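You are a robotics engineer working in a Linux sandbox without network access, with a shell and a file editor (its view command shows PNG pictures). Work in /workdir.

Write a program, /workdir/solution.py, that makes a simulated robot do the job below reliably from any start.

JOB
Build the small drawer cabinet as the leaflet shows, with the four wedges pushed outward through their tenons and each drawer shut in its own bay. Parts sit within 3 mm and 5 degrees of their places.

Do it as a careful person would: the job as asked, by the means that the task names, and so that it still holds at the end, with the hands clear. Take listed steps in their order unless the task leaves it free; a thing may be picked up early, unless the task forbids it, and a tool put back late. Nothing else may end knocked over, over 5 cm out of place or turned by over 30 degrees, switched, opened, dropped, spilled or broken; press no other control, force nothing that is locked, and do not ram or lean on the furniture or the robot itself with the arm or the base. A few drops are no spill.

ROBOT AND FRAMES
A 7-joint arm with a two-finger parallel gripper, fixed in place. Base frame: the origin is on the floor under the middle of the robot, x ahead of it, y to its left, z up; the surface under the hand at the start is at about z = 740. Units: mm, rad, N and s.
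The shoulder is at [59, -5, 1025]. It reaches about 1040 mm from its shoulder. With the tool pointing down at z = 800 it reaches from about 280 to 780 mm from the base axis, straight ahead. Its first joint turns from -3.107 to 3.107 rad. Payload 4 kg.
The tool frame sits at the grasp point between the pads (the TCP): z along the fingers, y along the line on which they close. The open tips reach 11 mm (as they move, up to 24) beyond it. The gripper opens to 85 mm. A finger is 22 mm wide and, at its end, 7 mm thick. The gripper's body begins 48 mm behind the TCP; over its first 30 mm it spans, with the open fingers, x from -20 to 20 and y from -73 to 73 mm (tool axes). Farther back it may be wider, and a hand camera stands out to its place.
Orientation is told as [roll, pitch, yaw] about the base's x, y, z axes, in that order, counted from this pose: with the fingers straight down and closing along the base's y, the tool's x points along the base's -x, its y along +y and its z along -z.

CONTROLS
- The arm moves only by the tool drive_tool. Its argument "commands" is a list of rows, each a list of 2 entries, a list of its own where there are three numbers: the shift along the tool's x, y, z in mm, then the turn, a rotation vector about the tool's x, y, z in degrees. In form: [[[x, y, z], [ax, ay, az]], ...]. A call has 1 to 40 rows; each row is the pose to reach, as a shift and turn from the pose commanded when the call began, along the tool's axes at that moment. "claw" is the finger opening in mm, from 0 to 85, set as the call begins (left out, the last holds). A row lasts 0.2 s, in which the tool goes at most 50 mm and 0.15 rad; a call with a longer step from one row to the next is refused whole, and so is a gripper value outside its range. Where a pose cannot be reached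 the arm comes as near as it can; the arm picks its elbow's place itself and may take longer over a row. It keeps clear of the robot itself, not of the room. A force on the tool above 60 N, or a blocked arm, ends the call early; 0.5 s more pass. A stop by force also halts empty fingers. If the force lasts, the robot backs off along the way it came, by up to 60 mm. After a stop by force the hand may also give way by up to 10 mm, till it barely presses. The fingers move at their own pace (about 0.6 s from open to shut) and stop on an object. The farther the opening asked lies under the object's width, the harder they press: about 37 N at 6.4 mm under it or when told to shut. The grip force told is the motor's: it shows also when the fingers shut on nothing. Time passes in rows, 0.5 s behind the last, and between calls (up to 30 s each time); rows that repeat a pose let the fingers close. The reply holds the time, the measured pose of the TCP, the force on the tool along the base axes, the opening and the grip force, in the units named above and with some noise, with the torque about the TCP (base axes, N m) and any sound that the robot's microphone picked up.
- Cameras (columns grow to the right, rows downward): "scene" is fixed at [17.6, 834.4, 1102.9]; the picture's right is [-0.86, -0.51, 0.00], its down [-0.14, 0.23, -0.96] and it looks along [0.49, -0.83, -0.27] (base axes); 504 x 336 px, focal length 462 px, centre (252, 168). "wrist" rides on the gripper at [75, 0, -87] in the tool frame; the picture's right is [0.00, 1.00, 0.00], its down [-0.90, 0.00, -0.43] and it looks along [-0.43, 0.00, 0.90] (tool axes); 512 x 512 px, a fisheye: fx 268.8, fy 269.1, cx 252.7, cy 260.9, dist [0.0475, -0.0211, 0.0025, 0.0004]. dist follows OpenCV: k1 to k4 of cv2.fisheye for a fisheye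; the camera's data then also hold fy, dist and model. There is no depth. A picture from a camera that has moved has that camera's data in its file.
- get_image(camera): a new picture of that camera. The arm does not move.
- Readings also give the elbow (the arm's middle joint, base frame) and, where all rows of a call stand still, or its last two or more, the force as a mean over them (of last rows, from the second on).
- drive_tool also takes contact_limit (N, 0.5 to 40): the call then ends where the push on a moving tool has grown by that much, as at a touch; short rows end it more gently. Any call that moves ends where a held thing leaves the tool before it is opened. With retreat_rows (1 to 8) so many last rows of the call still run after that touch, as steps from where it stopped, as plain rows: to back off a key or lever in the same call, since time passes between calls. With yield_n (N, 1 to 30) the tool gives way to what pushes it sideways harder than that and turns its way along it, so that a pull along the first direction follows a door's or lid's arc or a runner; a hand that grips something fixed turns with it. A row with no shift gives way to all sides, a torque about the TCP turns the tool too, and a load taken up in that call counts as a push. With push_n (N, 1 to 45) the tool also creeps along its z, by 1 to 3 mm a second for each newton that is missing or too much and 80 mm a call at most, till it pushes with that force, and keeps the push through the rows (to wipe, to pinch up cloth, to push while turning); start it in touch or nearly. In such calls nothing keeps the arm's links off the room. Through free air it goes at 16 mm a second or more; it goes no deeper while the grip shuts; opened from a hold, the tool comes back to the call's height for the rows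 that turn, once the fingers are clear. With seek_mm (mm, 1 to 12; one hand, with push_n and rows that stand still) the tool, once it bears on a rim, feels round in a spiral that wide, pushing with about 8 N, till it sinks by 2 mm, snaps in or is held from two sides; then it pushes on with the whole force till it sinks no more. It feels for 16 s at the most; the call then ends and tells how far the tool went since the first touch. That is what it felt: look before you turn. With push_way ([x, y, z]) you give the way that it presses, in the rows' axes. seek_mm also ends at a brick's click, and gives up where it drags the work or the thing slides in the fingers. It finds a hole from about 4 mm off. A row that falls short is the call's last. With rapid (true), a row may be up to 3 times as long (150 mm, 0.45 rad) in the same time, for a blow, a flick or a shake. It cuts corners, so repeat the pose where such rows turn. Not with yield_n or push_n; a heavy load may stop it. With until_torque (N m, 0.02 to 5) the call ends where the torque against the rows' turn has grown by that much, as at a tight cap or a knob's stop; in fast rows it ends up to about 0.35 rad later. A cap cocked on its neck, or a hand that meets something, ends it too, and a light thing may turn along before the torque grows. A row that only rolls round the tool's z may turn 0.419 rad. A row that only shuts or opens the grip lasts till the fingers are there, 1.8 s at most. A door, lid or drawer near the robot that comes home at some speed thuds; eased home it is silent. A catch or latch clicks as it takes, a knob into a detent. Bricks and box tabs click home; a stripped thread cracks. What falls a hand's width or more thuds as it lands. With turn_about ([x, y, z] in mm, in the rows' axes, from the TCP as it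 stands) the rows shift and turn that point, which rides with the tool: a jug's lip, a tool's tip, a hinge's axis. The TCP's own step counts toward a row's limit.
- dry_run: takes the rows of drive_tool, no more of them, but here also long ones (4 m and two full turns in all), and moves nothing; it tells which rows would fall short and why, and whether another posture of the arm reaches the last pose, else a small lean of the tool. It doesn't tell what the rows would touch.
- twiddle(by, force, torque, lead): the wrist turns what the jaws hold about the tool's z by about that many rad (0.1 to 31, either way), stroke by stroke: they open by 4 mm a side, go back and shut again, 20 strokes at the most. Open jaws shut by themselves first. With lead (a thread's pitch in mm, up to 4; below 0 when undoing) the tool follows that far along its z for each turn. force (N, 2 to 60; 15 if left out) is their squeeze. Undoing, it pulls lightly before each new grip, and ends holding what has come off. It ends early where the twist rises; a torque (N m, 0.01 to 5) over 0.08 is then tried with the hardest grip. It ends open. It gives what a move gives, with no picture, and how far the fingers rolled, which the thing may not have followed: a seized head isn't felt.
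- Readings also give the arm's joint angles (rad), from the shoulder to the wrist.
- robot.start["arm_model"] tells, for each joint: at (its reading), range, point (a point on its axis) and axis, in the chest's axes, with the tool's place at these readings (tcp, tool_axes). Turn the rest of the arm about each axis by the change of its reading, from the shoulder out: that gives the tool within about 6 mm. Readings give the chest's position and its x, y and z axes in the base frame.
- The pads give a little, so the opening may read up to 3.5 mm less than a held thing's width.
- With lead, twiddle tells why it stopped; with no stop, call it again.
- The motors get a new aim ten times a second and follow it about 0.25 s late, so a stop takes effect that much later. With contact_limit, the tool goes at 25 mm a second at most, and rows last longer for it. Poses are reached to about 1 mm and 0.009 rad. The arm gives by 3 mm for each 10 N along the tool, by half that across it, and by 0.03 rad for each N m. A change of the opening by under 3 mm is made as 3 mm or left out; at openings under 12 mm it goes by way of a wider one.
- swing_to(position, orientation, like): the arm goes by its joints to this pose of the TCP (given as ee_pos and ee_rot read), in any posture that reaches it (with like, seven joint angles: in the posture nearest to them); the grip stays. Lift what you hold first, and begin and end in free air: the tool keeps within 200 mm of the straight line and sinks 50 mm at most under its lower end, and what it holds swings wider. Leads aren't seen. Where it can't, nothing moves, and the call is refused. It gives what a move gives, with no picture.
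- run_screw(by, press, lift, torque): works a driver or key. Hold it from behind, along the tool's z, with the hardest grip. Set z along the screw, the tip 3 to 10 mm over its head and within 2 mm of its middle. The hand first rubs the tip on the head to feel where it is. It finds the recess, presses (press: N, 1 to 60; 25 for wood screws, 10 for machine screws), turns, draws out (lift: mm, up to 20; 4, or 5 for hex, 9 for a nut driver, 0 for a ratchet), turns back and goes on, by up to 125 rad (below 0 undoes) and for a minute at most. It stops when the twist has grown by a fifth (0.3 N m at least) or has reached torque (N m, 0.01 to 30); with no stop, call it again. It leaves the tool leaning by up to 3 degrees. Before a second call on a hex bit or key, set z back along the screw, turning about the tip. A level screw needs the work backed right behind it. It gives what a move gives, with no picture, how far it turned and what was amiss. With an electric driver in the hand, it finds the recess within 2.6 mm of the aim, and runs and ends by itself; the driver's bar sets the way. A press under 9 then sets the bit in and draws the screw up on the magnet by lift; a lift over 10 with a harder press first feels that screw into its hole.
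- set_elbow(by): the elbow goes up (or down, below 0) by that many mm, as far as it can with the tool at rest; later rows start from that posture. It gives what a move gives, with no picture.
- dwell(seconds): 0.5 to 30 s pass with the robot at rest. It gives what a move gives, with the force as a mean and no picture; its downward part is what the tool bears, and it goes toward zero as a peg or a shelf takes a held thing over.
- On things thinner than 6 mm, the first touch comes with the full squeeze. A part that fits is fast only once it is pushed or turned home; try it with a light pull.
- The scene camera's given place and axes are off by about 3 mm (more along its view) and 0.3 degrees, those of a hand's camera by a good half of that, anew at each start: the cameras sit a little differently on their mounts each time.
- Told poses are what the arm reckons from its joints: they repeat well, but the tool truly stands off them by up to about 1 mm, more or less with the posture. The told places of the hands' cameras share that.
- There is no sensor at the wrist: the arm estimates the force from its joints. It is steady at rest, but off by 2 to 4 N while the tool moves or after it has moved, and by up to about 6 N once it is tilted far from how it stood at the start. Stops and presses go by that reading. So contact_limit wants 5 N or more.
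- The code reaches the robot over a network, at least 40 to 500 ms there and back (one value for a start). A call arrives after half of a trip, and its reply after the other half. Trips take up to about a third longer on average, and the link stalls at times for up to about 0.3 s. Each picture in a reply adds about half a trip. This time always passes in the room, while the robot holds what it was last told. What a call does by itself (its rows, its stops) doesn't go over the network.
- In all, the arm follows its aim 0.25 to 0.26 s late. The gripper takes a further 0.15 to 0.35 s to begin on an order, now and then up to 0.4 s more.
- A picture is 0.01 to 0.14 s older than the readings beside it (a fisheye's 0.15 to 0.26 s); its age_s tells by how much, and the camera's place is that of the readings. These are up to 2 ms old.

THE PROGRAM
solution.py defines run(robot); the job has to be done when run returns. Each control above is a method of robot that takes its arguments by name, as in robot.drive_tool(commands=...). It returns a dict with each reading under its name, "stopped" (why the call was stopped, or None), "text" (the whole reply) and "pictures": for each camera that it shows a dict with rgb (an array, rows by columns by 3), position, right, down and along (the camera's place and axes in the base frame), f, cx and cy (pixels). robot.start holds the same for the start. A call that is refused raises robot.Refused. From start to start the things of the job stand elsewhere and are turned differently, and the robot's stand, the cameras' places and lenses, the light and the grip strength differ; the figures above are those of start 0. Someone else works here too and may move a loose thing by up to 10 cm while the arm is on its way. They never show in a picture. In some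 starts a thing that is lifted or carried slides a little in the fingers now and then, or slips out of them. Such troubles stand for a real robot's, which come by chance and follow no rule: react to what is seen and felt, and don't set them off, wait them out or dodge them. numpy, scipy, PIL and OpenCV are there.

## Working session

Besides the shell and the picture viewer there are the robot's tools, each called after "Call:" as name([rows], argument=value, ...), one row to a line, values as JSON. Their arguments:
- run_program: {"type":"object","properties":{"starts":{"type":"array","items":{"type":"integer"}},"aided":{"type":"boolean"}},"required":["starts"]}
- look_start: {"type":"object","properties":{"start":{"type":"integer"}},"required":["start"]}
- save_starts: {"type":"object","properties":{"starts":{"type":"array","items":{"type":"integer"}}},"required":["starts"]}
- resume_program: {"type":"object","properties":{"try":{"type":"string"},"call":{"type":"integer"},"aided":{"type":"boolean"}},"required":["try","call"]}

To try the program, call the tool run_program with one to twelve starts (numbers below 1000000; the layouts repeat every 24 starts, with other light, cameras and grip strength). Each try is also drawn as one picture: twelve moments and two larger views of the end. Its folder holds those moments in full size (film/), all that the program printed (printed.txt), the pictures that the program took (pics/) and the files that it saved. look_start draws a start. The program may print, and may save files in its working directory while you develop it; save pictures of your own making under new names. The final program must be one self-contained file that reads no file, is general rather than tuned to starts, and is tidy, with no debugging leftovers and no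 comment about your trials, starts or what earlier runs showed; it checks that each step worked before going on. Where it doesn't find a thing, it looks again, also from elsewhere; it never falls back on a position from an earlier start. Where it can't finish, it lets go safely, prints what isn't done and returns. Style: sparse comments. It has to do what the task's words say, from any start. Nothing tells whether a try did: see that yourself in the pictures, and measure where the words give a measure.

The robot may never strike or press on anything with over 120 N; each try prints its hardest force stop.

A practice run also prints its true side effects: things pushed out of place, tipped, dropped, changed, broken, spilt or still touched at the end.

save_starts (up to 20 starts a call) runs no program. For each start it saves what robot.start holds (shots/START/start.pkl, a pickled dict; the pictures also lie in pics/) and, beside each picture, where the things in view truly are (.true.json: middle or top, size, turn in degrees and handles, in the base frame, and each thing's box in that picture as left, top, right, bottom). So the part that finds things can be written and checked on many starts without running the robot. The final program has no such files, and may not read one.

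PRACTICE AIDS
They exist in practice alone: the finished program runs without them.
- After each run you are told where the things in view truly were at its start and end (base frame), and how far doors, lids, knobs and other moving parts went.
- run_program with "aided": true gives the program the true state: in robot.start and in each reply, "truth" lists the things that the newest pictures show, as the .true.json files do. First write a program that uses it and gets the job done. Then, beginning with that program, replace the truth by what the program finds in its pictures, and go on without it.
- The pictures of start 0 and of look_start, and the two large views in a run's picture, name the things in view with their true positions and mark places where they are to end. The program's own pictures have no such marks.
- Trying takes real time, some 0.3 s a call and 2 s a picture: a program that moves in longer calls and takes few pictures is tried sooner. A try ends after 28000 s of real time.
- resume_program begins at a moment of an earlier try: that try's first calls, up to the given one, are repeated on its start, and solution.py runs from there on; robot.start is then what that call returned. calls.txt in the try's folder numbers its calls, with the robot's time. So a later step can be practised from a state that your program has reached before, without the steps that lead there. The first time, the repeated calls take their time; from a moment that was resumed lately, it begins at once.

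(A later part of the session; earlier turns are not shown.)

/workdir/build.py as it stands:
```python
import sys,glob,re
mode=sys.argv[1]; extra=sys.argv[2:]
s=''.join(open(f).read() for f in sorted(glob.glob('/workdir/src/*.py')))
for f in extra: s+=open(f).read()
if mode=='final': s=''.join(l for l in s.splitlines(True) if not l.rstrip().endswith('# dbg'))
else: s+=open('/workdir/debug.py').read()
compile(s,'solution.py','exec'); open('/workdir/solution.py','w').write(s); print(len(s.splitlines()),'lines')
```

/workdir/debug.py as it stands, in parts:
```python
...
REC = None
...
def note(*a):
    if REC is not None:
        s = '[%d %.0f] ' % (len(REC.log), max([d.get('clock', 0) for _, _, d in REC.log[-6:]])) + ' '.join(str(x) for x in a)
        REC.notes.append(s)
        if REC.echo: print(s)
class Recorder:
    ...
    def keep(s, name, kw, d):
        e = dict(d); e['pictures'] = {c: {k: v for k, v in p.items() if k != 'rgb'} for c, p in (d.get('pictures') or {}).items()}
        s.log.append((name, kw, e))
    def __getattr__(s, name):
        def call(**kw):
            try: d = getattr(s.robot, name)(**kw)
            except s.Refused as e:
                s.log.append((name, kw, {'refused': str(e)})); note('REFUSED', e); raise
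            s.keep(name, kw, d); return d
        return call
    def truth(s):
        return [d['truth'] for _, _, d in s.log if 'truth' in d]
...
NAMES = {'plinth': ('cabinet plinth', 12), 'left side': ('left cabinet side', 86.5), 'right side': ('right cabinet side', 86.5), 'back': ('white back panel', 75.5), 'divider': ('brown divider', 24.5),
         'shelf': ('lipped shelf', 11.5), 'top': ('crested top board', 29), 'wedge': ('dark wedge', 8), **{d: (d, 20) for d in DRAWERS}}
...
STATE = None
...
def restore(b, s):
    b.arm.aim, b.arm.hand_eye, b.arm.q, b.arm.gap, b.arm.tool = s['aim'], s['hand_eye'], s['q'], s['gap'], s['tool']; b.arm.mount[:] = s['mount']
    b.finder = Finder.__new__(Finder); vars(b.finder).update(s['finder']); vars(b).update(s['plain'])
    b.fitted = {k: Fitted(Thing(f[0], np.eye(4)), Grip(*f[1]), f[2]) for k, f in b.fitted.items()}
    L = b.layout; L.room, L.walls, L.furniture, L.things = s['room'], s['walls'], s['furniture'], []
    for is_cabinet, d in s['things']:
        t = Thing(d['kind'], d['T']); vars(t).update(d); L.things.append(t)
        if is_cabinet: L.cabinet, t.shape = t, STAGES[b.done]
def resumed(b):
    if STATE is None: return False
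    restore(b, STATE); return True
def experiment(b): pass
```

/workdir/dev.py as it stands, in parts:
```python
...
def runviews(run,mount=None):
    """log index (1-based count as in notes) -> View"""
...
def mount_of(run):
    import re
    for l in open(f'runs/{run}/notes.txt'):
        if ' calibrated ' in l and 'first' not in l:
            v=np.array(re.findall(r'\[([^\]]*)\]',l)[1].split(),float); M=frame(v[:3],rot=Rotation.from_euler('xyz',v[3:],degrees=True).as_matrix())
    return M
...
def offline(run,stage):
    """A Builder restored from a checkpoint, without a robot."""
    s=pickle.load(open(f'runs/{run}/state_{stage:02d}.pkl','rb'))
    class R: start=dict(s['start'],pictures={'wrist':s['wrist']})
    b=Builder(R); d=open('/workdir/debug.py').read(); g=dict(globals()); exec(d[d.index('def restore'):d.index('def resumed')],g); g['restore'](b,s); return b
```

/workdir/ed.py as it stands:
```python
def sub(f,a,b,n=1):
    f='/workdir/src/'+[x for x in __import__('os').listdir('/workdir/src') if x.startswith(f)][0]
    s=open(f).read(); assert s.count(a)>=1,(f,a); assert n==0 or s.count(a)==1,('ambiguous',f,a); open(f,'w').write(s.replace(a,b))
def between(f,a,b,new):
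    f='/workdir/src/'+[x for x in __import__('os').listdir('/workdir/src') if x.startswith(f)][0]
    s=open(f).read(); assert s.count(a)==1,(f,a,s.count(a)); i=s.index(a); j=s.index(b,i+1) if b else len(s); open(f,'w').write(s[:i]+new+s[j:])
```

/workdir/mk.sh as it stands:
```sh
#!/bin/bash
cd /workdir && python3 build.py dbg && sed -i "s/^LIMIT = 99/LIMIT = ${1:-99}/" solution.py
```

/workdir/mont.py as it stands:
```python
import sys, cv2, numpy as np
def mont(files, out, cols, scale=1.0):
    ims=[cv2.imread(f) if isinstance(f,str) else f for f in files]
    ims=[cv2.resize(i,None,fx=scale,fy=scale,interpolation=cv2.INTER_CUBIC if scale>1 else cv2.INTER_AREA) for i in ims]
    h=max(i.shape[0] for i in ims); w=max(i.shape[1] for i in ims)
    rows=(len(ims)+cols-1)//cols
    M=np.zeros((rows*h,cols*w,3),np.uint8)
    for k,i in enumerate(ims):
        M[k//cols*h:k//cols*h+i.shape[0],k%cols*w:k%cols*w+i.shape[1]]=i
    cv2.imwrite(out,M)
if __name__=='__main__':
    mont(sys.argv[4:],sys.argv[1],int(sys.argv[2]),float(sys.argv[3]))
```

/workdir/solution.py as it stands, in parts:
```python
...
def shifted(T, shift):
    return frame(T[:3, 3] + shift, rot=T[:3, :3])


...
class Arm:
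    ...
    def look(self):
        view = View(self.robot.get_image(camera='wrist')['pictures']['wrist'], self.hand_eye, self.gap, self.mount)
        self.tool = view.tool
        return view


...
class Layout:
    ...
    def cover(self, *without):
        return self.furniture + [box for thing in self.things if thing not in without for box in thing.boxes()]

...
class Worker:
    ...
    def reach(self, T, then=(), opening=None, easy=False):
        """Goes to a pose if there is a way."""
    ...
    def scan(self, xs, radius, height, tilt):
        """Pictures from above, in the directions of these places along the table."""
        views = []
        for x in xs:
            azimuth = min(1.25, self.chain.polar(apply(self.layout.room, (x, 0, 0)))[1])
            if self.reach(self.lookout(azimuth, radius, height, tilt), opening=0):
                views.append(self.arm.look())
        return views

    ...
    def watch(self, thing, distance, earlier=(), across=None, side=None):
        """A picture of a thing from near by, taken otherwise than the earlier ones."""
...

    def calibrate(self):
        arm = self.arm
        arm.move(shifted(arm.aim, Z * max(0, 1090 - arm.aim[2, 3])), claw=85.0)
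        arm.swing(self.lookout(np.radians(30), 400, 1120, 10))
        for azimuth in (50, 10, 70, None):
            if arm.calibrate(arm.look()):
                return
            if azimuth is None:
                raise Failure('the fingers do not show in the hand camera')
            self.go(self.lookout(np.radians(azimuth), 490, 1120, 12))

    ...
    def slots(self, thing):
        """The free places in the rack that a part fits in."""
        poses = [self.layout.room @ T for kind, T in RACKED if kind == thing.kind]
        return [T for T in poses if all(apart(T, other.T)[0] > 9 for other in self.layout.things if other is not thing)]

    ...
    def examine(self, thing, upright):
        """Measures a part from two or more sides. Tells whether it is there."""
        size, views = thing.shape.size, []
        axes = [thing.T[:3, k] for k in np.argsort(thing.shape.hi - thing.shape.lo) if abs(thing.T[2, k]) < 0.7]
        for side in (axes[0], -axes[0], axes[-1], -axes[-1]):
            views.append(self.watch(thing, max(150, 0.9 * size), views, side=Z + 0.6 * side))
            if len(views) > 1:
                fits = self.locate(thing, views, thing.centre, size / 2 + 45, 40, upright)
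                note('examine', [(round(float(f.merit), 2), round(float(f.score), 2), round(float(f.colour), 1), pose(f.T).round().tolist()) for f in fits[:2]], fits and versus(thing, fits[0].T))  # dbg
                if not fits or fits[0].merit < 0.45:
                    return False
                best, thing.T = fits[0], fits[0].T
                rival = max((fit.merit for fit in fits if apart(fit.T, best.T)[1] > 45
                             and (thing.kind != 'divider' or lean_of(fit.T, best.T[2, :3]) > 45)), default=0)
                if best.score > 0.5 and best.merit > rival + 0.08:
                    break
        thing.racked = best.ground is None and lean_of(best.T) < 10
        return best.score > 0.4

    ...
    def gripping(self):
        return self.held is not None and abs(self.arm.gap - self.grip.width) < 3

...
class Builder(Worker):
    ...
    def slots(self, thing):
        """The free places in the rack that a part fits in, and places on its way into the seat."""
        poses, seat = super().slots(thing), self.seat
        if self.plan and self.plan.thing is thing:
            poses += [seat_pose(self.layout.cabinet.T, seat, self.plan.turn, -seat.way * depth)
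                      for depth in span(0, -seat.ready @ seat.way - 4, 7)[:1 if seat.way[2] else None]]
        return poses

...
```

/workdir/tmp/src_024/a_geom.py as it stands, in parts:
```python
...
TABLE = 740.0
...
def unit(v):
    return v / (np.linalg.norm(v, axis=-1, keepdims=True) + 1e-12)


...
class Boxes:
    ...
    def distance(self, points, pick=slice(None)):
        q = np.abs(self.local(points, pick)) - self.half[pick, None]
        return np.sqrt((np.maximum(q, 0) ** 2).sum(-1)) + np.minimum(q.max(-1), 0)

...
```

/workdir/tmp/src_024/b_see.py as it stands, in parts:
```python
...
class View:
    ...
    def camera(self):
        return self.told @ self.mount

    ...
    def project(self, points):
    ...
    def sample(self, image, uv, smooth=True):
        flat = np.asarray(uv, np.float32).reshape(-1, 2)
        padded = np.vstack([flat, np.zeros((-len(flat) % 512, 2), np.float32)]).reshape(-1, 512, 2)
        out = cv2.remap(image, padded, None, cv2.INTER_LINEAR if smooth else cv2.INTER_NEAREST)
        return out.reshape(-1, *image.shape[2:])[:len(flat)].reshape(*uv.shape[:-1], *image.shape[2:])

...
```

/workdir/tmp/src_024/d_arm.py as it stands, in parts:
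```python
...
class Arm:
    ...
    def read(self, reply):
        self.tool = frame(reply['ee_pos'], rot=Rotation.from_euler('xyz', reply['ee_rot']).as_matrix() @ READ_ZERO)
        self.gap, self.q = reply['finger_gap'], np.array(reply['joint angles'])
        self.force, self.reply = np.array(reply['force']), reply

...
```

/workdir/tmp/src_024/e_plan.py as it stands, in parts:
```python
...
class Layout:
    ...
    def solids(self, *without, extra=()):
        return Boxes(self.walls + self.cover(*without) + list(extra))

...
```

View /workdir/tmp/a.png

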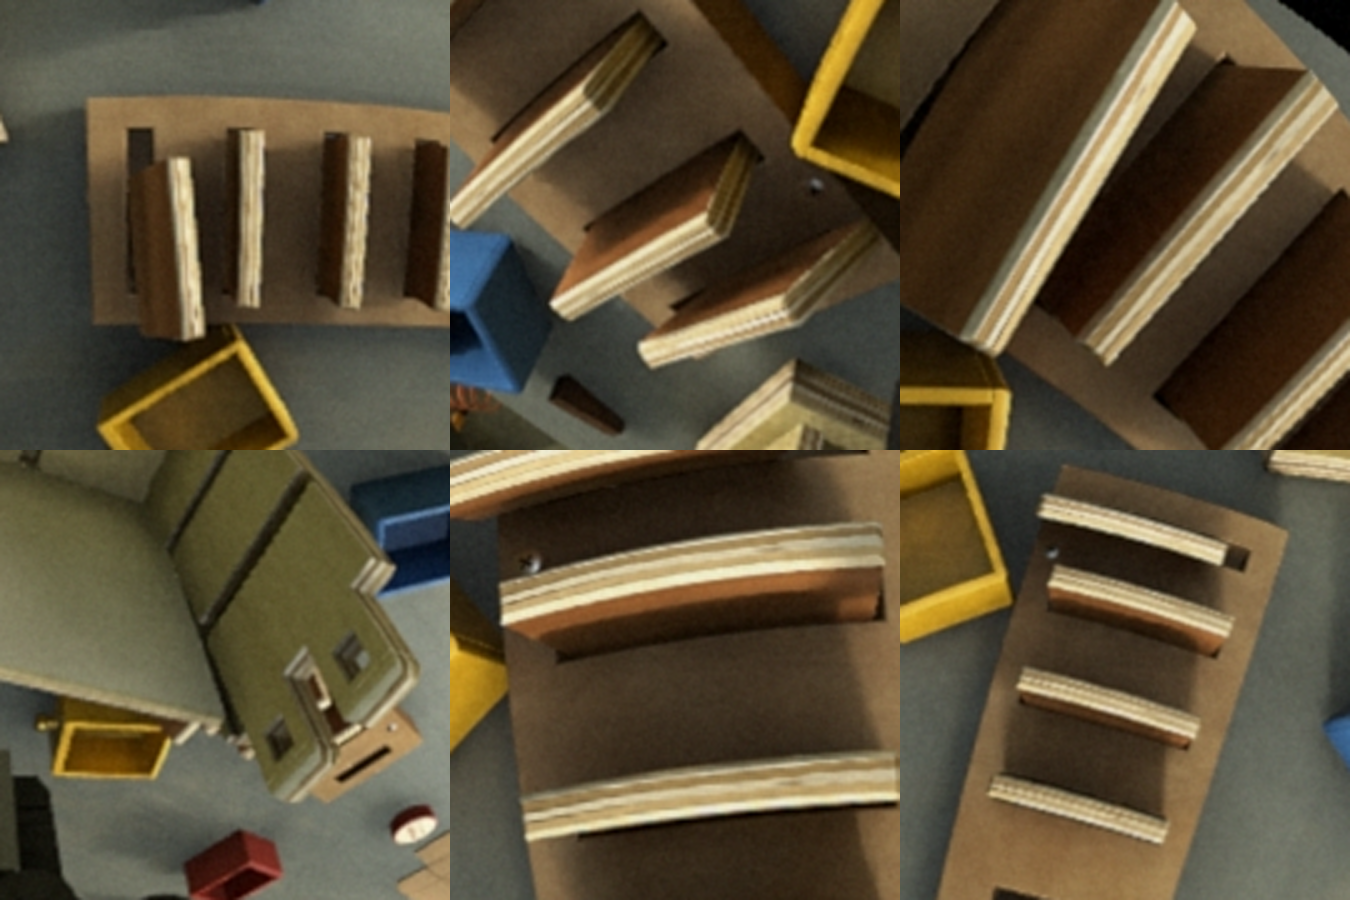

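```bash
cd /workdir && cat ev.py; ./r - <<'E'
import pickle,glob,numpy as np,re,os
np.set_printoptions(precision=0,suppress=True)
tot=0;n=0
for run in sorted(glob.glob('runs/0[12]*')):
    if not os.path.exists(run+'/log.pkl'): continue
    try: L=pickle.load(open(run+'/log.pkl','rb'))
    except Exception as e: continue
    notes=open(run+'/notes.txt').read()
    g=[(int(m[1]),m[2]) for m in re.finditer(r'\[(\d+) \d+\] gripped (\w+)',notes)]
    tot+=len(g); n+=1
    for i,(name,kw,d) in enumerate(L):
        if 'left the tool' in str(d.get('stopped')):
            k,kind=max([x for x in g if x[0]<=i],default=(0,'?'))
            d0=L[k-1][2]
            if 'ee_pos' not in d0: continue
            p0=np.array(d0['ee_pos']); p=np.array(d['ee_pos'])
            print(run[5:],kind,'call',i,'+',i-k+1,'dt %.1f'%(d['clock']-d0['clock']),'rise %.0f'%(p-p0)[2],'hor %.0f'%np.linalg.norm((p-p0)[:2]), d['stopped'][:18])
print(n,tot)
E
```

```text
"""Events in aided runs: things moved from afar, and slides in the fingers."""
from dev import *
for run in sys.argv[1:]:
    run=os.path.basename(run); L=pickle.load(open(f'runs/{run}/log.pkl','rb')); known=[]; tool=None; held=None; carries=0; out=[]
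    for i,(n,kw,d) in enumerate(L):
        if 'ee_pos' in d: last,tool=tool,frame(d['ee_pos'],rot=Rotation.from_euler('xyz',d['ee_rot']).as_matrix()@READ_ZERO)
        ts=[t for t in d.get('truth',[]) if t['name'] in KIND]
        if 'ee_pos' not in d: continue
        if 'left the tool' in str(d.get('stopped')): out.append(f"OUT {held and held[0]} call {i+1} carry {carries} z {tool[2,3]:.0f}"); held=None
        if kw.get('claw')==0 and len(kw['commands'])==1 and d['finger_gap']>2:
            t=min(ts,key=lambda t:np.linalg.norm(t['centre']-tool[:3,3])); held=[t['name'],apply(inv(tool),t['centre']),t['tilt'],i]; carries+=1
        elif 'claw' in kw and held: held=None
        elif held:
            c=[t for t in ts if t['name']==held[0]]
            if c:
                t=min(c,key=lambda t:np.linalg.norm(apply(inv(tool),t['centre'])-held[1])); p=apply(inv(tool),t['centre'])
                if np.linalg.norm(p-held[1])>2.2 and np.linalg.norm(p-held[1])<40 or (t['tilt']-held[2])>1.5:
                    out.append(f"slide {held[0]} call {i+1} carry {carries} +{i-held[3]} {'touch' if 'contact_limit' in kw else ''} {np.round(p-held[1],1)} tilt {held[2]}>{t['tilt']}"); held[1],held[2]=p,t['tilt']
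    print(run,carries,'carries',*out,sep='\n   ' if out else ' ')
016_start6 divider call 133 + 2 dt 5.7 rise 236 hor 86 stopped in row 11:
022_start6 shelf call 164 + 1 dt 2.1 rise 60 hor 1 stopped in row 8: 
022_start8 wedge call 27 + 3 dt 10.0 rise 157 hor 59 stopped in row 29:
023_start23 wedge call 46 + 3 dt 6.1 rise 46 hor 1 stopped in row 4: 
024_start21 shelf call 171 + 3 dt 6.5 rise 62 hor 109 stopped in row 6: 
024_start22 divider call 110 + 2 dt 5.4 rise 216 hor 1 stopped in row 7: 
75 525
```

```bash
cd /workdir && cat src/d_arm*
```

```text
# ---------------------------------------------------------------- the arm

class Trouble(Exception):
    """A step didn't work out."""


class Failure(Exception):
    """The job can't go on."""


def tool_pose(x, y, z, heading, tilt):
    """The fingers close along a level line, and lean by tilt towards the heading of the camera's side."""
    c, s, ct, st = np.cos(heading), np.sin(heading), np.cos(tilt), np.sin(tilt)
    return np.array([[c * ct, s, c * st, x], [s * ct, -c, s * st, y], [st, 0, -ct, z], [0, 0, 0, 1]])


def tool_state(T):
    heading = np.arctan2(T[0, 1], -T[1, 1])
    return np.r_[T[:3, 3], heading, np.arctan2(T[0, 2] * np.cos(heading) + T[1, 2] * np.sin(heading), -T[2, 2])]


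def between(A, B, share):
    turn = Rotation.from_matrix(A[:3, :3].T @ B[:3, :3]).as_rotvec()
    return frame(A[:3, 3] + share * (B - A)[:3, 3], rot=A[:3, :3] @ spin(turn * share))


def line(A, B, step=35.0, turn=7.4):
    """Poses from just after A up to B, in steps of so many mm and degrees at the most."""
    count = int(max(1, *np.ceil(np.divide(apart(A, B), (step, turn)))))
    return [between(A, B, k / count) for k in range(1, count + 1)]


# the robot's own mast and the head on it
MAST = Boxes([(frame(), (-50, -40, 149, 159, 700, 1600)), (frame(), (-70, 40, 75, 285, 1455, 1590))])


class Chain:
    """The joints. They follow a path as the arm does, by the least joint motion."""

    def __init__(self, start):
        model = start['arm_model']
        chest = frame(start['chest position'], rot=np.array(start['chest axes']).T)
        self.at, self.range = np.array(model['at']), np.array(model['range'])
        self.points, self.axes = apply(chest, model['point']), unit(np.array(model['axis']) @ chest[:3, :3].T)
        self.tool = chest @ frame(model['tcp'], rot=Rotation.from_matrix(np.array(model['tool_axes']).T).as_matrix())
        self.shoulder = np.r_[self.points[0, :2], self.points[1, 2]]
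        self.hand = np.linalg.norm(self.points[5] - self.tool[:3, 3])
        self.range += np.outer([0.05, 0.05, 0.05, 0.03, 0.08, 0.04, 0], (1, -1))
        self.range[3, 0] = 0.22

    def forward(self, q):
        R, t, points, axes = np.eye(3), np.zeros(3), [], []
        for point, axis, turn in zip(self.points, self.axes, spin(self.axes * (q - self.at)[:, None])):
            points.append(R @ point + t)
            axes.append(R @ axis)
            R = R @ turn
            t = points[-1] - R @ point
        return frame(t, rot=R) @ self.tool, np.array(points), np.array(axes)

    def follow(self, q, T):
        """The joints and their places at a nearby pose, or None where one comes to its end."""
        before = q
        for _ in range(6):
            now, points, axes = self.forward(q)
            error = np.r_[(T - now)[:3, 3] / 1000, Rotation.from_matrix(T[:3, :3] @ now[:3, :3].T).as_rotvec()]
            if np.abs(error).max() < 0.002:
                fine = (q >= self.range[:, 0]).all() and (q <= self.range[:, 1]).all()
                return (q, points) if fine and np.abs(q - before).max() < 0.7 else None
            J = np.hstack([np.cross(axes, now[:3, 3] - points) / 1000, axes]).T
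            step = J.T @ np.linalg.solve(J @ J.T + 1e-6 * np.eye(6), error)
            if not self.range[6, 0] < q[6] + step[6] < self.range[6, 1]:
                J[:, 6] = 0
                step = J.T @ np.linalg.solve(J @ J.T + 1e-6 * np.eye(6), error)
            q = q + step
        return None

    def wrist(self, T):
        """With the elbow up: the wrist's distance from the shoulder, and the forearm's axes, along and inward."""
        wrist = T[:3, 3] - self.hand * T[:3, 2] - self.shoulder
        d = np.linalg.norm(wrist)
        c = np.clip((d * d + FOREARM ** 2 - UPPER_ARM ** 2) / (2 * d * FOREARM), -1, 1)
        s, out, up = np.sqrt(1 - c * c), wrist / d, unit(Z - wrist * wrist[2] / d ** 2)
        return d, c * out - s * up, -s * out - c * up

    def slack(self, T):
        """By how many mm the wrist lies within the arm's reach."""
        d, forearm, _ = self.wrist(T)
        return min(d - 250, 728 - d, 200 * (1.97 - np.arccos(np.clip(forearm @ T[:3, 2], -1, 1))))

    def strain(self, T):
        """A price for a wrist that is straight or bent backwards, where its joints spin."""
        _, forearm, inward = self.wrist(T)
        return 6 * max(0, 0.35 - np.arctan2(inward @ T[:3, 2], forearm @ T[:3, 2]))

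    def sag(self, q):
        """How far the elbow can rise with the wrist at rest, without coming near the mast."""
        points = self.forward(q)[1]
        axis = unit(points[5] - self.shoulder)
        hub = self.shoulder + axis * (axis @ (points[3] - self.shoulder))
        top = hub + unit(Z - axis * axis[2]) * np.linalg.norm(points[3] - hub)
        near = MAST.distance(np.array([top, points[3]])).min(0)
        return top[2] - points[3, 2] if near[0] > min(70, near[1]) else 0.0

    def polar(self, point):
        x, y = point[:2] - self.shoulder[:2]
        return np.hypot(x, y), np.arctan2(y, x)

    def place(self, radius, azimuth):
        return self.shoulder[0] + radius * np.cos(azimuth), self.shoulder[1] + radius * np.sin(azimuth)


class Planner:
    """Finds a way for a body (balls in the tool's frame) among solids."""

    def __init__(self, chain, solids, body, step, hazard=None):
        self.chain, self.solids, self.body, self.step, self.hazard = chain, solids, body, step, hazard
        self.random = np.random.default_rng(0)

    def clearance(self, T, enough=30.0):
        return self.solids.clearance(np.c_[apply(T, self.body[:, :3]), self.body[:, 3]], enough)

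    def posture(self, q, poses):
        """The joints after the poses, or None where the arm can't follow or its links come too near."""
        def links(points):
            return np.vstack([np.linspace(points[2], points[3], 3), np.linspace(points[3], points[5], 6)[1:]])

        least = min(63, MAST.distance(links(self.chain.forward(q)[1])).min() - 1)
        for T in poses:
            found = self.chain.follow(q, T)
            if found is None:
                return None
            q, points = found[0], links(found[1])
            if MAST.distance(points).min() < least or self.solids.clearance(np.c_[points, np.full(8, 58.0)]) < 5:
                return None
        return q

    def sketch(self, a, b):
        """A random way between two states in radius, azimuth, height, heading and tilt."""
        pick, chance = self.random.uniform, lambda p: self.random.random() < p
        b = b.copy()
        if chance(0.35):
            b[3] -= 2 * np.pi * np.sign(b[3] - a[3] + 1e-9)
        low = min(a[2], b[2])
        height = low + (max(1150, a[2], b[2]) - low) * pick() ** 2
        rise, sink, out, back = a.copy(), b.copy(), a.copy(), b.copy()
        for near, via in ((rise, out), (sink, back)):
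            if chance(0.5):
                via[0] = pick(340, 640)
            if chance(0.25):
                via[1] += pick(-0.4, 0.4)
            if chance(0.3):
                via[4] *= pick(-0.2, 0.6)
            if height < via[2] and chance(0.35):
                near[:2], via[2] = via[:2], height
            else:
                via[2] = max(via[2], height)
                near[2] += (via[2] - near[2]) * self.random.choice([0, 1, pick()])
        if chance(0.5):
            out[3], back[3] = a[3] + np.sort(pick(0, 1, 2)) * (b[3] - a[3])
        return np.array([a, rise, out, back, sink, b])

    def lengths(self, way):
        d = np.diff(way, axis=0)
        shift = np.sqrt(d[:, 0] ** 2 + (d[:, 1] * np.maximum(way[1:, 0], way[:-1, 0])) ** 2 + d[:, 2] ** 2)
        return np.ceil(np.maximum(shift / self.step, np.hypot(d[:, 3], d[:, 4]) / 0.13) - 1e-6).astype(int)

    def effort(self, way):
        if self.hazard is None:
            return self.lengths(way).sum()
        radius, azimuth, height = np.linspace(way[:-1], way[1:], 5).T[:3]
        return self.lengths(way) @ (1 + self.hazard(np.stack([*self.chain.place(radius, azimuth), height], -1)).mean(1))

    def route(self, q, A, B, then=(), easy=False):
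        """Poses from A to B, from where the arm can go on through the poses then. Without q, joints don't count."""
        a, b = (np.r_[self.chain.polar(s), s[2:]] for s in (tool_state(A), tool_state(B)))
        b[3] = a[3] + wrap(b[3] - a[3])
        ways = sorted([np.array([a, b])] + [self.sketch(a, b) for _ in range(600)], key=self.effort)
        ends = [(T[:3, 3], T[:3, :3], self.clearance(T) - 1) for T in (A, B)]
        after = [T for P, Q in zip([B, *then], then) for T in line(P, Q)]
        for margin, twists in ((22, (1.5, 1.5)), (10, (1.5, 2.2)), (5, (2.2, 3.0)))[:1 if easy else 3]:
            misses, skip = {}, {}
            for k, way in enumerate(ways):
                turn = round(way[-1, 3], 2)
                if k < skip.get(turn, 0):
                    continue
                states = [s for p, r, n in zip(way, way[1:], self.lengths(way)) for s in np.linspace(p, r, n + 1)[1:]]
                poses = [tool_pose(*self.chain.place(*s[:2]), *s[2:]) for s in states[:-1]]
                if self.blocked(poses, ends, margin, 0.12):
                    continue
                poses = [T for P, Q in zip([A] + poses, poses + [B]) for T in line(P, Q, 48)]
                if self.blocked(self.close_passes([A] + poses), ends, 4, 0.04):
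                    continue
                if q is None:
                    return poses
                last = self.posture(q, poses + after)
                if last is not None and (np.abs(last[[2, 4]]) < np.maximum(twists, np.abs(q[[2, 4]]))).all():
                    return poses
                misses[turn] = misses.get(turn, 0) + 1
                skip[turn] = k + 4 * misses[turn]
        return None

    def close_passes(self, poses):
        """More poses in those steps in which a thin thing could be skipped."""
        gaps = [self.clearance(T) for T in poses]
        return [T for P, Q, a, b in zip(poses, poses[1:], gaps, gaps[1:]) if a + b < apart(P, Q) @ np.array([1, 2.5])
                for T in line(P, Q, 6, 2)[:-1]]

    def blocked(self, poses, ends, margin, growth):
        """Whether a pose comes too near. From the ends on, the gap has to grow to the margin."""
        for k in self.random.permutation(len(poses)):
            T = poses[k]
            need = min(margin, *(gap + growth * (np.linalg.norm(T[:3, 3] - p) + 40 * np.abs(T[:3, :3] - R).max())
                                 for p, R, gap in ends))
            if self.chain.slack(T) < 0 or self.clearance(T, margin) < need:
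                return True
        return False


class Arm:
    """The robot's controls, and the pose that it was last told to take (aim)."""

    def __init__(self, robot):
        self.robot, self.chain, self.mount = robot, Chain(robot.start), np.eye(4)
        self.read(robot.start)
        self.aim, self.raised = self.tool, None
        hand_eye = inv(self.tool) @ camera_pose(robot.start['pictures']['wrist'])
        self.hand_eye = HAND_EYE if np.less(apart(hand_eye, HAND_EYE), (2.5, 0.6)).all() else hand_eye

    def read(self, reply):
        self.tool = frame(reply['ee_pos'], rot=Rotation.from_euler('xyz', reply['ee_rot']).as_matrix() @ READ_ZERO)
        self.gap, self.q = reply['finger_gap'], np.array(reply['joint angles'])
        self.force, self.reply = np.array(reply['force']), reply

    def drive(self, poses, **options):
        """Goes through the poses and tells whether it got to the last."""
        for first in range(0, len(poses), 40):
            start = self.aim
            rows = [inv(start) @ T for T in poses[first:first + 40]]
            commands = [[T[:3, 3].tolist(), Rotation.from_matrix(T[:3, :3]).as_rotvec(degrees=True).tolist()]
                        for T in rows]
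            self.read(self.robot.drive_tool(commands=commands, **options))
            last = start @ rows[-1]
            self.aim = frame(last[:3, 3], rot=Rotation.from_matrix(last[:3, :3]).as_matrix())
            shift, turn = apart(self.aim, self.tool)
            if self.reply['stopped'] or shift > 7 or turn > 4:
                note('stop', self.reply['stopped'], 'off %.1f %.1f' % (shift, turn), self.force, self.q)  # dbg
                self.aim = self.halt([start] + poses[first:first + 40])
                return False
        return True

    def halt(self, poses):
        """The aim after a stop: on the poses' line, as far along as the tool got."""
        way = [T for A, B in zip(poses, poses[1:]) for T in line(A, B, 0.3 if apart(A, self.tool)[0] < 12 else 50)]
        nearest = min(way, key=lambda T: np.linalg.norm((T - self.tool)[:3, 3]))
        return nearest if np.less(apart(nearest, self.tool), (2.5, 1.5)).all() else self.tool

    def settle(self):
        """In free air: draws the remembered aim towards the measured pose."""
        step = inv(self.aim) @ self.tool
        self.aim = nudged(self.aim, 0.25 * np.r_[step[:3, 3], Rotation.from_matrix(step[:3, :3]).as_rotvec()])

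    def glide(self, poses, **options):
        """Like drive, but it sets off and comes to rest gently."""
        poses = [between(self.aim, poses[0], 0.35)] + poses
        return self.drive(poses[:-1] + [between(*poses[-2:], 0.7)] + poses[-1:] * 2, **options)

    def move(self, T, step=30.0, **options):
        return self.glide(line(self.aim, T, step), **options)

    def claw(self, opening):
        self.drive([self.aim], claw=float(opening))

    def raise_elbow(self):
        sag = self.chain.sag(self.q)
        if sag > 15 and self.reply is not self.raised:
            before = self.q  # dbg
            self.read(self.robot.set_elbow(by=float(min(sag + 5, 400))))
            self.raised = self.reply
            note('elbow', round(sag), round(self.chain.sag(self.q)), before, self.q, pose(inv(self.aim) @ self.tool))  # dbg
            if apart(self.aim, self.tool)[0] > 2.5:
                self.aim = self.tool

    def swing(self, T):
        """Goes to a high pose with the elbow up."""
        azimuth = self.chain.polar(T[:3, 3])[1]
        like = [azimuth, 0.35, 0, 1.4, 0, 1.4, wrap(tool_state(T)[3] - azimuth)]
        angles = Rotation.from_matrix(T[:3, :3] @ READ_ZERO).as_euler('xyz')
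        self.read(self.robot.swing_to(position=T[:3, 3].tolist(), orientation=angles.tolist(),
                                      like=list(map(float, like))))
        self.aim = T if apart(T, self.tool)[0] < 4 else self.tool

    def calibrate(self, view):
        """Corrects the camera's told place by where the open fingers show. Tells whether they do."""
        view, limits = view.of_hand(), spread(6, 6, 6, 0.3, 0.3, 0.3)
        fit = Fit([view], pads_shape(), view.tool, limits, (), self.hand_eye[:3, 3])
        fit = Fit([view], pads_shape(), fit.T, limits, (), self.hand_eye[:3, 3], False)
        if fit.score > 0.7:
            self.mount[:] = inv(view.told) @ view.tool @ inv(fit.T) @ view.told
        note('calibrated', round(fit.score, 2), pose(self.mount))  # dbg
        return fit.score > 0.7

    def look(self):
        view = View(self.robot.get_image(camera='wrist')['pictures']['wrist'], self.hand_eye, self.gap, self.mount)
        self.tool = view.tool
        return view
```

```bash
cd /workdir && sed -n 1,135p src/a_geom.py
```

```text
"""Builds the small drawer cabinet: plinth, sides, back, dividers, shelves, top, wedges, drawers."""
import contextlib
import copy
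import functools
import itertools
from collections import namedtuple

import cv2
import numpy as np
from scipy.ndimage import gaussian_filter1d
from scipy.spatial.transform import Rotation

TABLE = 740.0
X, Y, Z = np.eye(3)
DOWN = np.diag([1.0, -1.0, -1.0])
READ_ZERO = np.diag([-1.0, 1.0, -1.0])
UPPER_ARM, FOREARM = 420.8, 314.4


# ---------------------------------------------------------------- geometry

def spin(vector):
    return Rotation.from_rotvec(vector).as_matrix()


def frame(pos=(0, 0, 0), yaw=0.0, rot=None):
    T = np.eye(4)
    T[:3, :3] = spin(Z * np.radians(yaw)) if rot is None else rot
    T[:3, 3] = pos
    return T


def inv(T):
    return frame(-T[:3, :3].T @ T[:3, 3], rot=T[:3, :3].T)


def apply(T, points):
    return np.asarray(points, float) @ T[:3, :3].T + T[:3, 3]


def shifted(T, shift):
    return frame(T[:3, 3] + shift, rot=T[:3, :3])


def nudged(T, step, pivot=(0, 0, 0)):
    """T moved by a shift and a rotation vector along its own axes, about a point of its own."""
    R = spin(step[3:6])
    return T @ frame(np.add(step[:3], pivot) - R @ pivot, rot=R)


def yaw_of(T):
    return np.degrees(np.arctan2(T[1, 0], T[0, 0]))


def level(T, ground):
    """T set level, at the height of another pose."""
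    return frame((*T[:2, 3], ground[2, 3]), yaw_of(T))


def lean_of(T, up=Z):
    return np.degrees(np.arccos(np.clip(T[2, :3] @ up, -1, 1)))


def apart(A, B, point=(0, 0, 0)):
    turn = Rotation.from_matrix(A[:3, :3].T @ B[:3, :3]).magnitude()
    return np.linalg.norm(apply(A, point) - apply(B, point)), np.degrees(turn)


def unit(v):
    return v / (np.linalg.norm(v, axis=-1, keepdims=True) + 1e-12)


def wrap(a):
    return (a + np.pi) % (2 * np.pi) - np.pi


def grid(*axes):
    return np.stack(np.meshgrid(*axes, indexing='ij'), -1).reshape(-1, len(axes)).astype(float)


def span(lo, hi, step):
    return np.linspace(lo, hi, int(np.ceil((hi - lo) / step - 1e-6)) + 1)


def corners_of(box):
    return grid(*np.reshape(box, (3, 2)))


def moved_balls(T, balls):
    return np.c_[apply(T, balls[:, :3]), balls[:, 3]]


class Boxes:
    """Oriented boxes, each given as (frame, (x0, x1, y0, y1, z0, z1))."""

    def __init__(self, items):
        limits = np.array([b for _, b in items], float).reshape(-1, 3, 2)
        frames = np.array([T for T, _ in items]).reshape(-1, 4, 4)
        self.axes = frames[:, :3, :3]
        self.half = (limits[:, :, 1] - limits[:, :, 0]) / 2
        self.mid = np.einsum('nij,nj->ni', self.axes, limits.mean(2)) + frames[:, :3, 3]

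    def local(self, points, pick=slice(None)):
        return (points[None] - self.mid[pick, None]) @ self.axes[pick]

    def distance(self, points, pick=slice(None)):
        q = np.abs(self.local(points, pick)) - self.half[pick, None]
        return np.sqrt((np.maximum(q, 0) ** 2).sum(-1)) + np.minimum(q.max(-1), 0)

    def clearance(self, balls, enough=30.0):
        """The smallest gap to balls given as rows of x, y, z, radius."""
        best = enough
        for chunk in np.array_split(balls, max(1, len(balls) // 300)):
            mid = chunk[:, :3].mean(0)
            reach = (np.linalg.norm(chunk[:, :3] - mid, axis=1) + chunk[:, 3]).max()
            pick = self.distance(mid[None])[:, 0] < reach + best
            if pick.any():
                best = min(best, (self.distance(chunk[:, :3], pick) - chunk[:, 3]).min())
        return best

    def hide(self, eye, points, grow=-0.25):
        """Which points can't be seen from the eye."""
        if not len(self.mid) or not len(points):
            return np.zeros(len(points), bool)
        origin = self.local(eye[None])
        way = self.local(points) - origin + 1e-9
        half = self.half[:, None] + grow
        a, b = (-half - origin) / way, (half - origin) / way
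        enter, leave = np.minimum(a, b).max(-1), np.maximum(a, b).min(-1)
        return ((enter < leave) & (enter < 1) & (leave > 0)).any(0)


# ---------------------------------------------------------------- the gripper

def finger_joints(gap):
```

```bash
cd /workdir && cat > tmp/st.py <<'E'
def rays_of(view, uv):
    fx, fy, cx, cy, k = view.lens
    xy = (uv - (cx, cy)) / (fx, fy)
    t = np.linspace(0, 1.5, 300)
    t = np.interp(np.linalg.norm(xy, axis=1), t * np.polyval([*k[::-1], 1], t * t), t)[:, None]
    return np.c_[np.sin(t) * unit(xy), np.cos(t)] @ view.camera[:3, :3].T


class Ridges:
    """All edges in a picture: for each pixel on one its ray, its plane through the eye, and the step in colour."""

    def __init__(self, view):
        dx, dy = (cv2.Sobel(view.tones, -1, *order) * np.float32([0.25, 0.35, 0.3]) for order in ((1, 0), (0, 1)))
        xx, xy, yy = (cv2.GaussianBlur((a * b).sum(-1), (0, 0), 0.6) for a, b in ((dx, dx), (dx, dy), (dy, dy)))
        angle, level = np.arctan2(2 * xy, xx - yy) / 2, 2.5 + 0.05 * view.tones[..., 0]
        across = np.stack([np.cos(angle), np.sin(angle)], -1)
        step = dx * across[..., :1] + dy * across[..., 1:]
        g, uv = np.linalg.norm(step, axis=-1), np.moveaxis(np.indices(angle.shape)[::-1], 0, -1)
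        left, right = (view.sample(g, uv + k * across) for k in (-1, 1))
        on = (g > np.maximum(level, np.maximum(left, right))) & (view.open > 0)
        uv = (uv + across * ((right - left) / (2 * (2 * g - left - right) + 1e-6))[..., None])[on]
        self.view, self.rays, self.step = view, rays_of(view, uv), (step / level[..., None])[on]
        self.planes = unit(np.cross(self.rays, rays_of(view, uv + across[on][:, ::-1] * (1, -1))))
        self.nearest = cv2.distanceTransformWithLabels(np.uint8(~on), cv2.DIST_L2, 3, labelType=cv2.DIST_LABEL_PIXEL)[1] - 1

    def agree(self, points, planes, steps):
        """From 0 to 1: whether edges like the given ones show at the points."""
        view = self.view
        k = view.sample(np.float32(self.nearest), view.project(points), False).astype(int)
        rays, alike = unit(points - view.eye), (self.planes[k] * planes).sum(-1)
        off = (269 * (rays * self.planes[k]).sum(-1) / 0.7) ** 2 + (269 / 1.8) ** 2 * ((rays - self.rays[k]) ** 2).sum(-1)
        other = self.step[k] * np.sign(alike)[..., None]
        likeness = 2 * (other * steps).sum(-1) / (other ** 2 + steps ** 2).sum(-1)
        return np.exp(-0.5 * off - (1 - alike ** 2) / 0.3) * np.maximum(likeness, 0)


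def edge_cloud(views, point, reach, solids):
    """Points on the edges that pictures taken side by side show round a point, but for those of known solids."""
    ridges, cloud = [Ridges(view) for view in views], []
    for first in ridges[:3]:
        eye = first.view.eye
        pick = np.linalg.norm(np.cross(first.rays, point - eye), axis=1) < reach
        rays, planes, steps = (a[pick][::2, None] for a in (first.rays, first.planes, first.step))
        far = np.linalg.norm(point - eye) + reach + 60
        points = eye + rays / np.linspace(1 / far, 1 / 85, 220)[:, None]
        votes = sum(other.agree(points, planes, steps) for other in ridges if other is not first)
        votes *= points[..., 2] > TABLE - 8
        best = points[np.arange(len(points)), votes.argmax(1)][votes.max(1) > 0.5 * (len(views) - 1)]
        cloud.append(best[solids.distance(best).min(0) > 3.5])
    cloud = np.vstack(cloud)
    return cloud[cKDTree(cloud).query_ball_point(cloud, 3.5, return_length=True) > 3]
E
./r - <<'E'
from dev import *
from scipy.spatial import cKDTree
exec(open('tmp/st.py').read())
run='024_start22'
V,L=runviews(run,mount_of(run))
b=offline(run,3); lay=b.layout
d=min([t for t in lay.things if t.kind=='divider'],key=lambda t:np.linalg.norm(t.centre-(446,386,784)))
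vs=[V[k] for k in (115,134,119,117,131)]
t=time.time(); c=edge_cloud(vs,np.array([446,386,760.]),120,lay.solids(d)); print(time.time()-t,len(c))
print(np.round(c[::max(1,len(c)//20)]))
r=Ridges(vs[0]); print(len(r.rays))
im=vs[0].rgb[:,:,::-1].astype(np.uint8).copy(); im=cv2.resize(im,None,fx=2,fy=2)
for u in vs[0].project(vs[0].eye+r.rays*100): cv2.circle(im,tuple((u*2+.5).round().astype(int).tolist()),0,(0,255,0),-1)
for u in vs[0].project(c): cv2.circle(im,tuple((u*2+.5).round().astype(int).tolist()),1,(0,0,255),-1)
cv2.imwrite('tmp/a.png',im)
E
```

```text
3.4304986000061035 24
[[520. 442. 765.]
 [522. 454. 764.]
 [523. 453. 764.]
 [523. 452. 763.]
 [523. 451. 764.]
 [522. 450. 765.]
 [521. 443. 764.]
 [520. 442. 765.]
 [520. 441. 764.]
 [520. 441. 765.]
 [455. 404. 810.]
 [454. 403. 810.]
 [454. 403. 810.]
 [453. 402. 810.]
 [452. 401. 810.]
 [520. 440. 764.]
 [520. 441. 764.]
 [520. 442. 765.]
 [521. 444. 764.]
 [522. 449. 764.]
 [522. 449. 764.]
 [522. 450. 765.]
 [523. 452. 763.]
 [523. 453. 764.]]
12632
```

View /workdir/tmp/a.png

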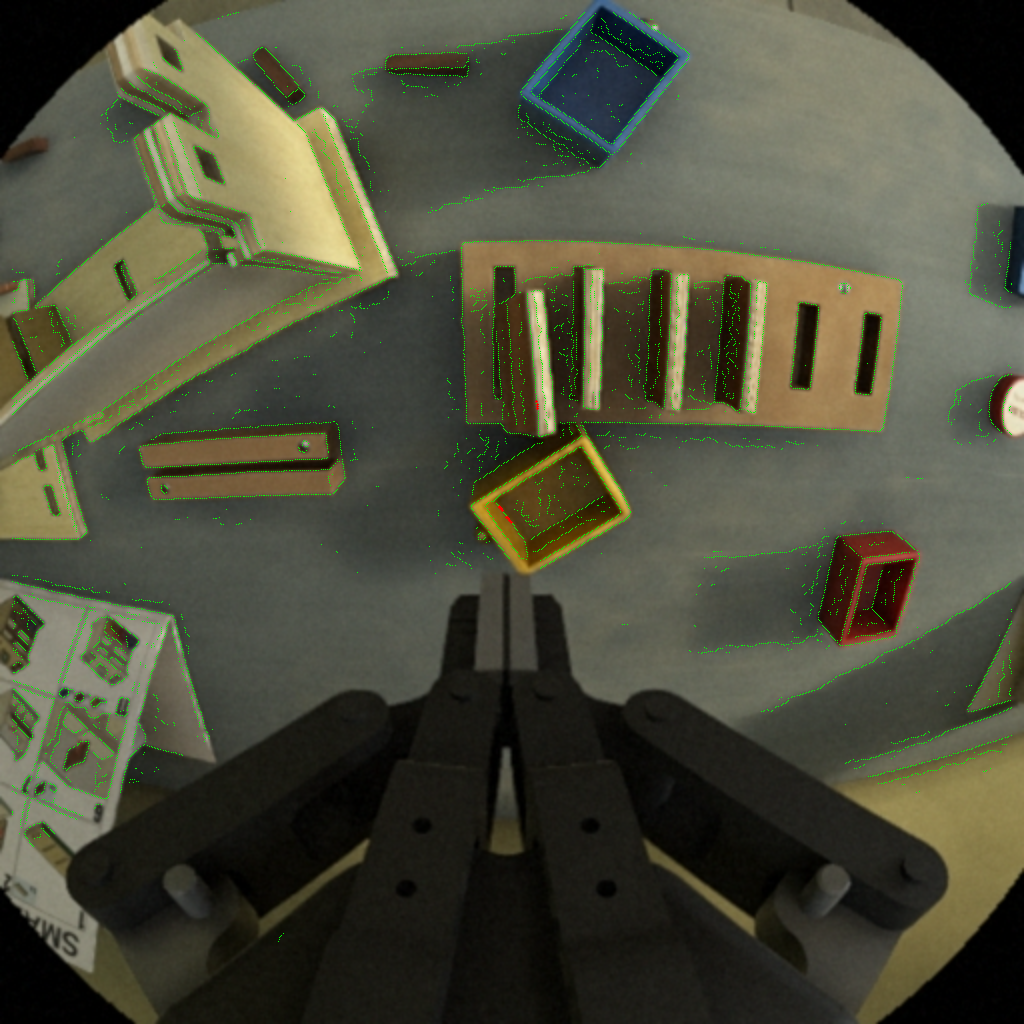

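```bash
cd /workdir && cat > tmp/e2.py <<'E'
from ed import *
sub('f','''    def calibrate(self):
        arm = self.arm''','''    def peer(self, thing, distance, earlier=(), side=Z):
        """Pictures of a thing from places side by side, which show it in depth."""
        views = [self.watch(thing, distance, earlier, side=side)]
        middle = self.arm.aim
        for angle in np.radians([20, 110, 200, 290]):
            step = views[0].camera[:3, :2] @ (np.cos(angle), np.sin(angle)) * distance / 5
            if any(self.reach(shifted(middle, offset), easy=True) for offset in (step, step + 30 * Z, step / 2)):
                views.append(self.arm.look())
        return views

    def calibrate(self):
        arm = self.arm''')
sub('f','''            views = []
            for _ in range(2 if upright else 3):
                views.append(self.watch(thing, 300, views, side=None if views else Z))
                yield views
''','''            views = []
            if not upright: dump(self, thing, self.peer(thing, 260))  # dbg
            for _ in range(2 if upright else 3):
                views.append(self.watch(thing, 300, views, side=None if views else Z))
                yield views
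''')
sub('f','''        size, views = thing.shape.size, []
''','''        size, views = thing.shape.size, []
        if not upright: dump(self, thing, self.peer(thing, max(170, size)))  # dbg
''')
E
./r tmp/e2.py
python3 - <<'E'
s=open('/workdir/debug.py').read()
s=s.replace('''            try: d = getattr(s.robot, name)(**kw)
''','''            if name == 'drive_tool' and DROP and (d := s.dropped(kw)): return d
            try: d = getattr(s.robot, name)(**kw)
''')
s=s.replace('''    def truth(s):''','''    def dropped(s, kw):
        b = BUILDER
        if b is None or not b.gripping(): s.due = None; return
        now = max(d.get('clock', 0) for _, _, d in s.log[-6:])
        if getattr(s, 'due', None) is None:
            s.random = getattr(s, 'random', None) or np.random.default_rng()
            p = DROP.get(b.held.kind.split()[-1], 0) * 0.5 ** getattr(b.held, 'drops', 0)
            s.due = now + s.random.uniform(0.6, 7.5) if s.random.random() < p else np.inf
        k = max(1, int((s.due - now) / 0.2)) if s.due < np.inf else 999
        if k > len(kw['commands']) or 'contact_limit' in kw or 'claw' in kw: return
        b.held.drops = getattr(b.held, 'drops', 0) + 1; s.due = np.inf; still = [[[0, 0, 0], [0, 0, 0]]]
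        for more in (dict(commands=kw['commands'][:k]), dict(commands=still, claw=min(85.0, b.grip.width + 8.0)), dict(commands=still * 2, claw=0.0)):
            if more.get('claw') == 0 and (b.arm.tool @ b.hold)[2, 3] - b.held.T[2, 3] < -999: break
            d = s.robot.drive_tool(**more); s.keep('drive_tool', more, d)
        note('DROP', b.held.kind, np.round(d['ee_pos']), 'gap', d['finger_gap'])
        return dict(d, stopped='test: the held thing left the tool')
    def truth(s):''')
s=s.replace('''def experiment(b): pass''','''BUILDER = None
DROP = {}
def experiment(b):
    global BUILDER
    BUILDER = b
def dump(b, thing, views):
    L = b.layout; n = len(REC.log); cover = [t for t in L.things if t is not thing]
    truth = [t for t in (REC.truth() or [[]])[-1] if t['name'] == NAMES[thing.kind][0]]
    pickle.dump(dict(kind=thing.kind, T=thing.T, centre=thing.centre, room=L.room, walls=L.walls, cover=L.cover(thing), slots=b.slots(thing), table=b.finder.table, truth=truth,
                     tools=[v.tool for v in views], n=n), open('dump_%03d.pkl' % n, 'wb'))''')
s=s.replace('''    restore(b, STATE); return True''','''    restore(b, STATE); experiment(b); return True''')
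open('/workdir/debug.py','w').write(s)
E
cat > dr.sh <<'E'
#!/bin/bash
# dr.sh "dict": build with forced drops
cd /workdir && ./mk.sh ${2:-99} && echo "DROP = $1" >> solution.py
E
chmod +x dr.sh; ./dr.sh "dict(side=0.15, divider=0.3, shelf=0.3, top=0.4, wedge=0.3, drawer=0.35)"
```

```text
2400 lines
```

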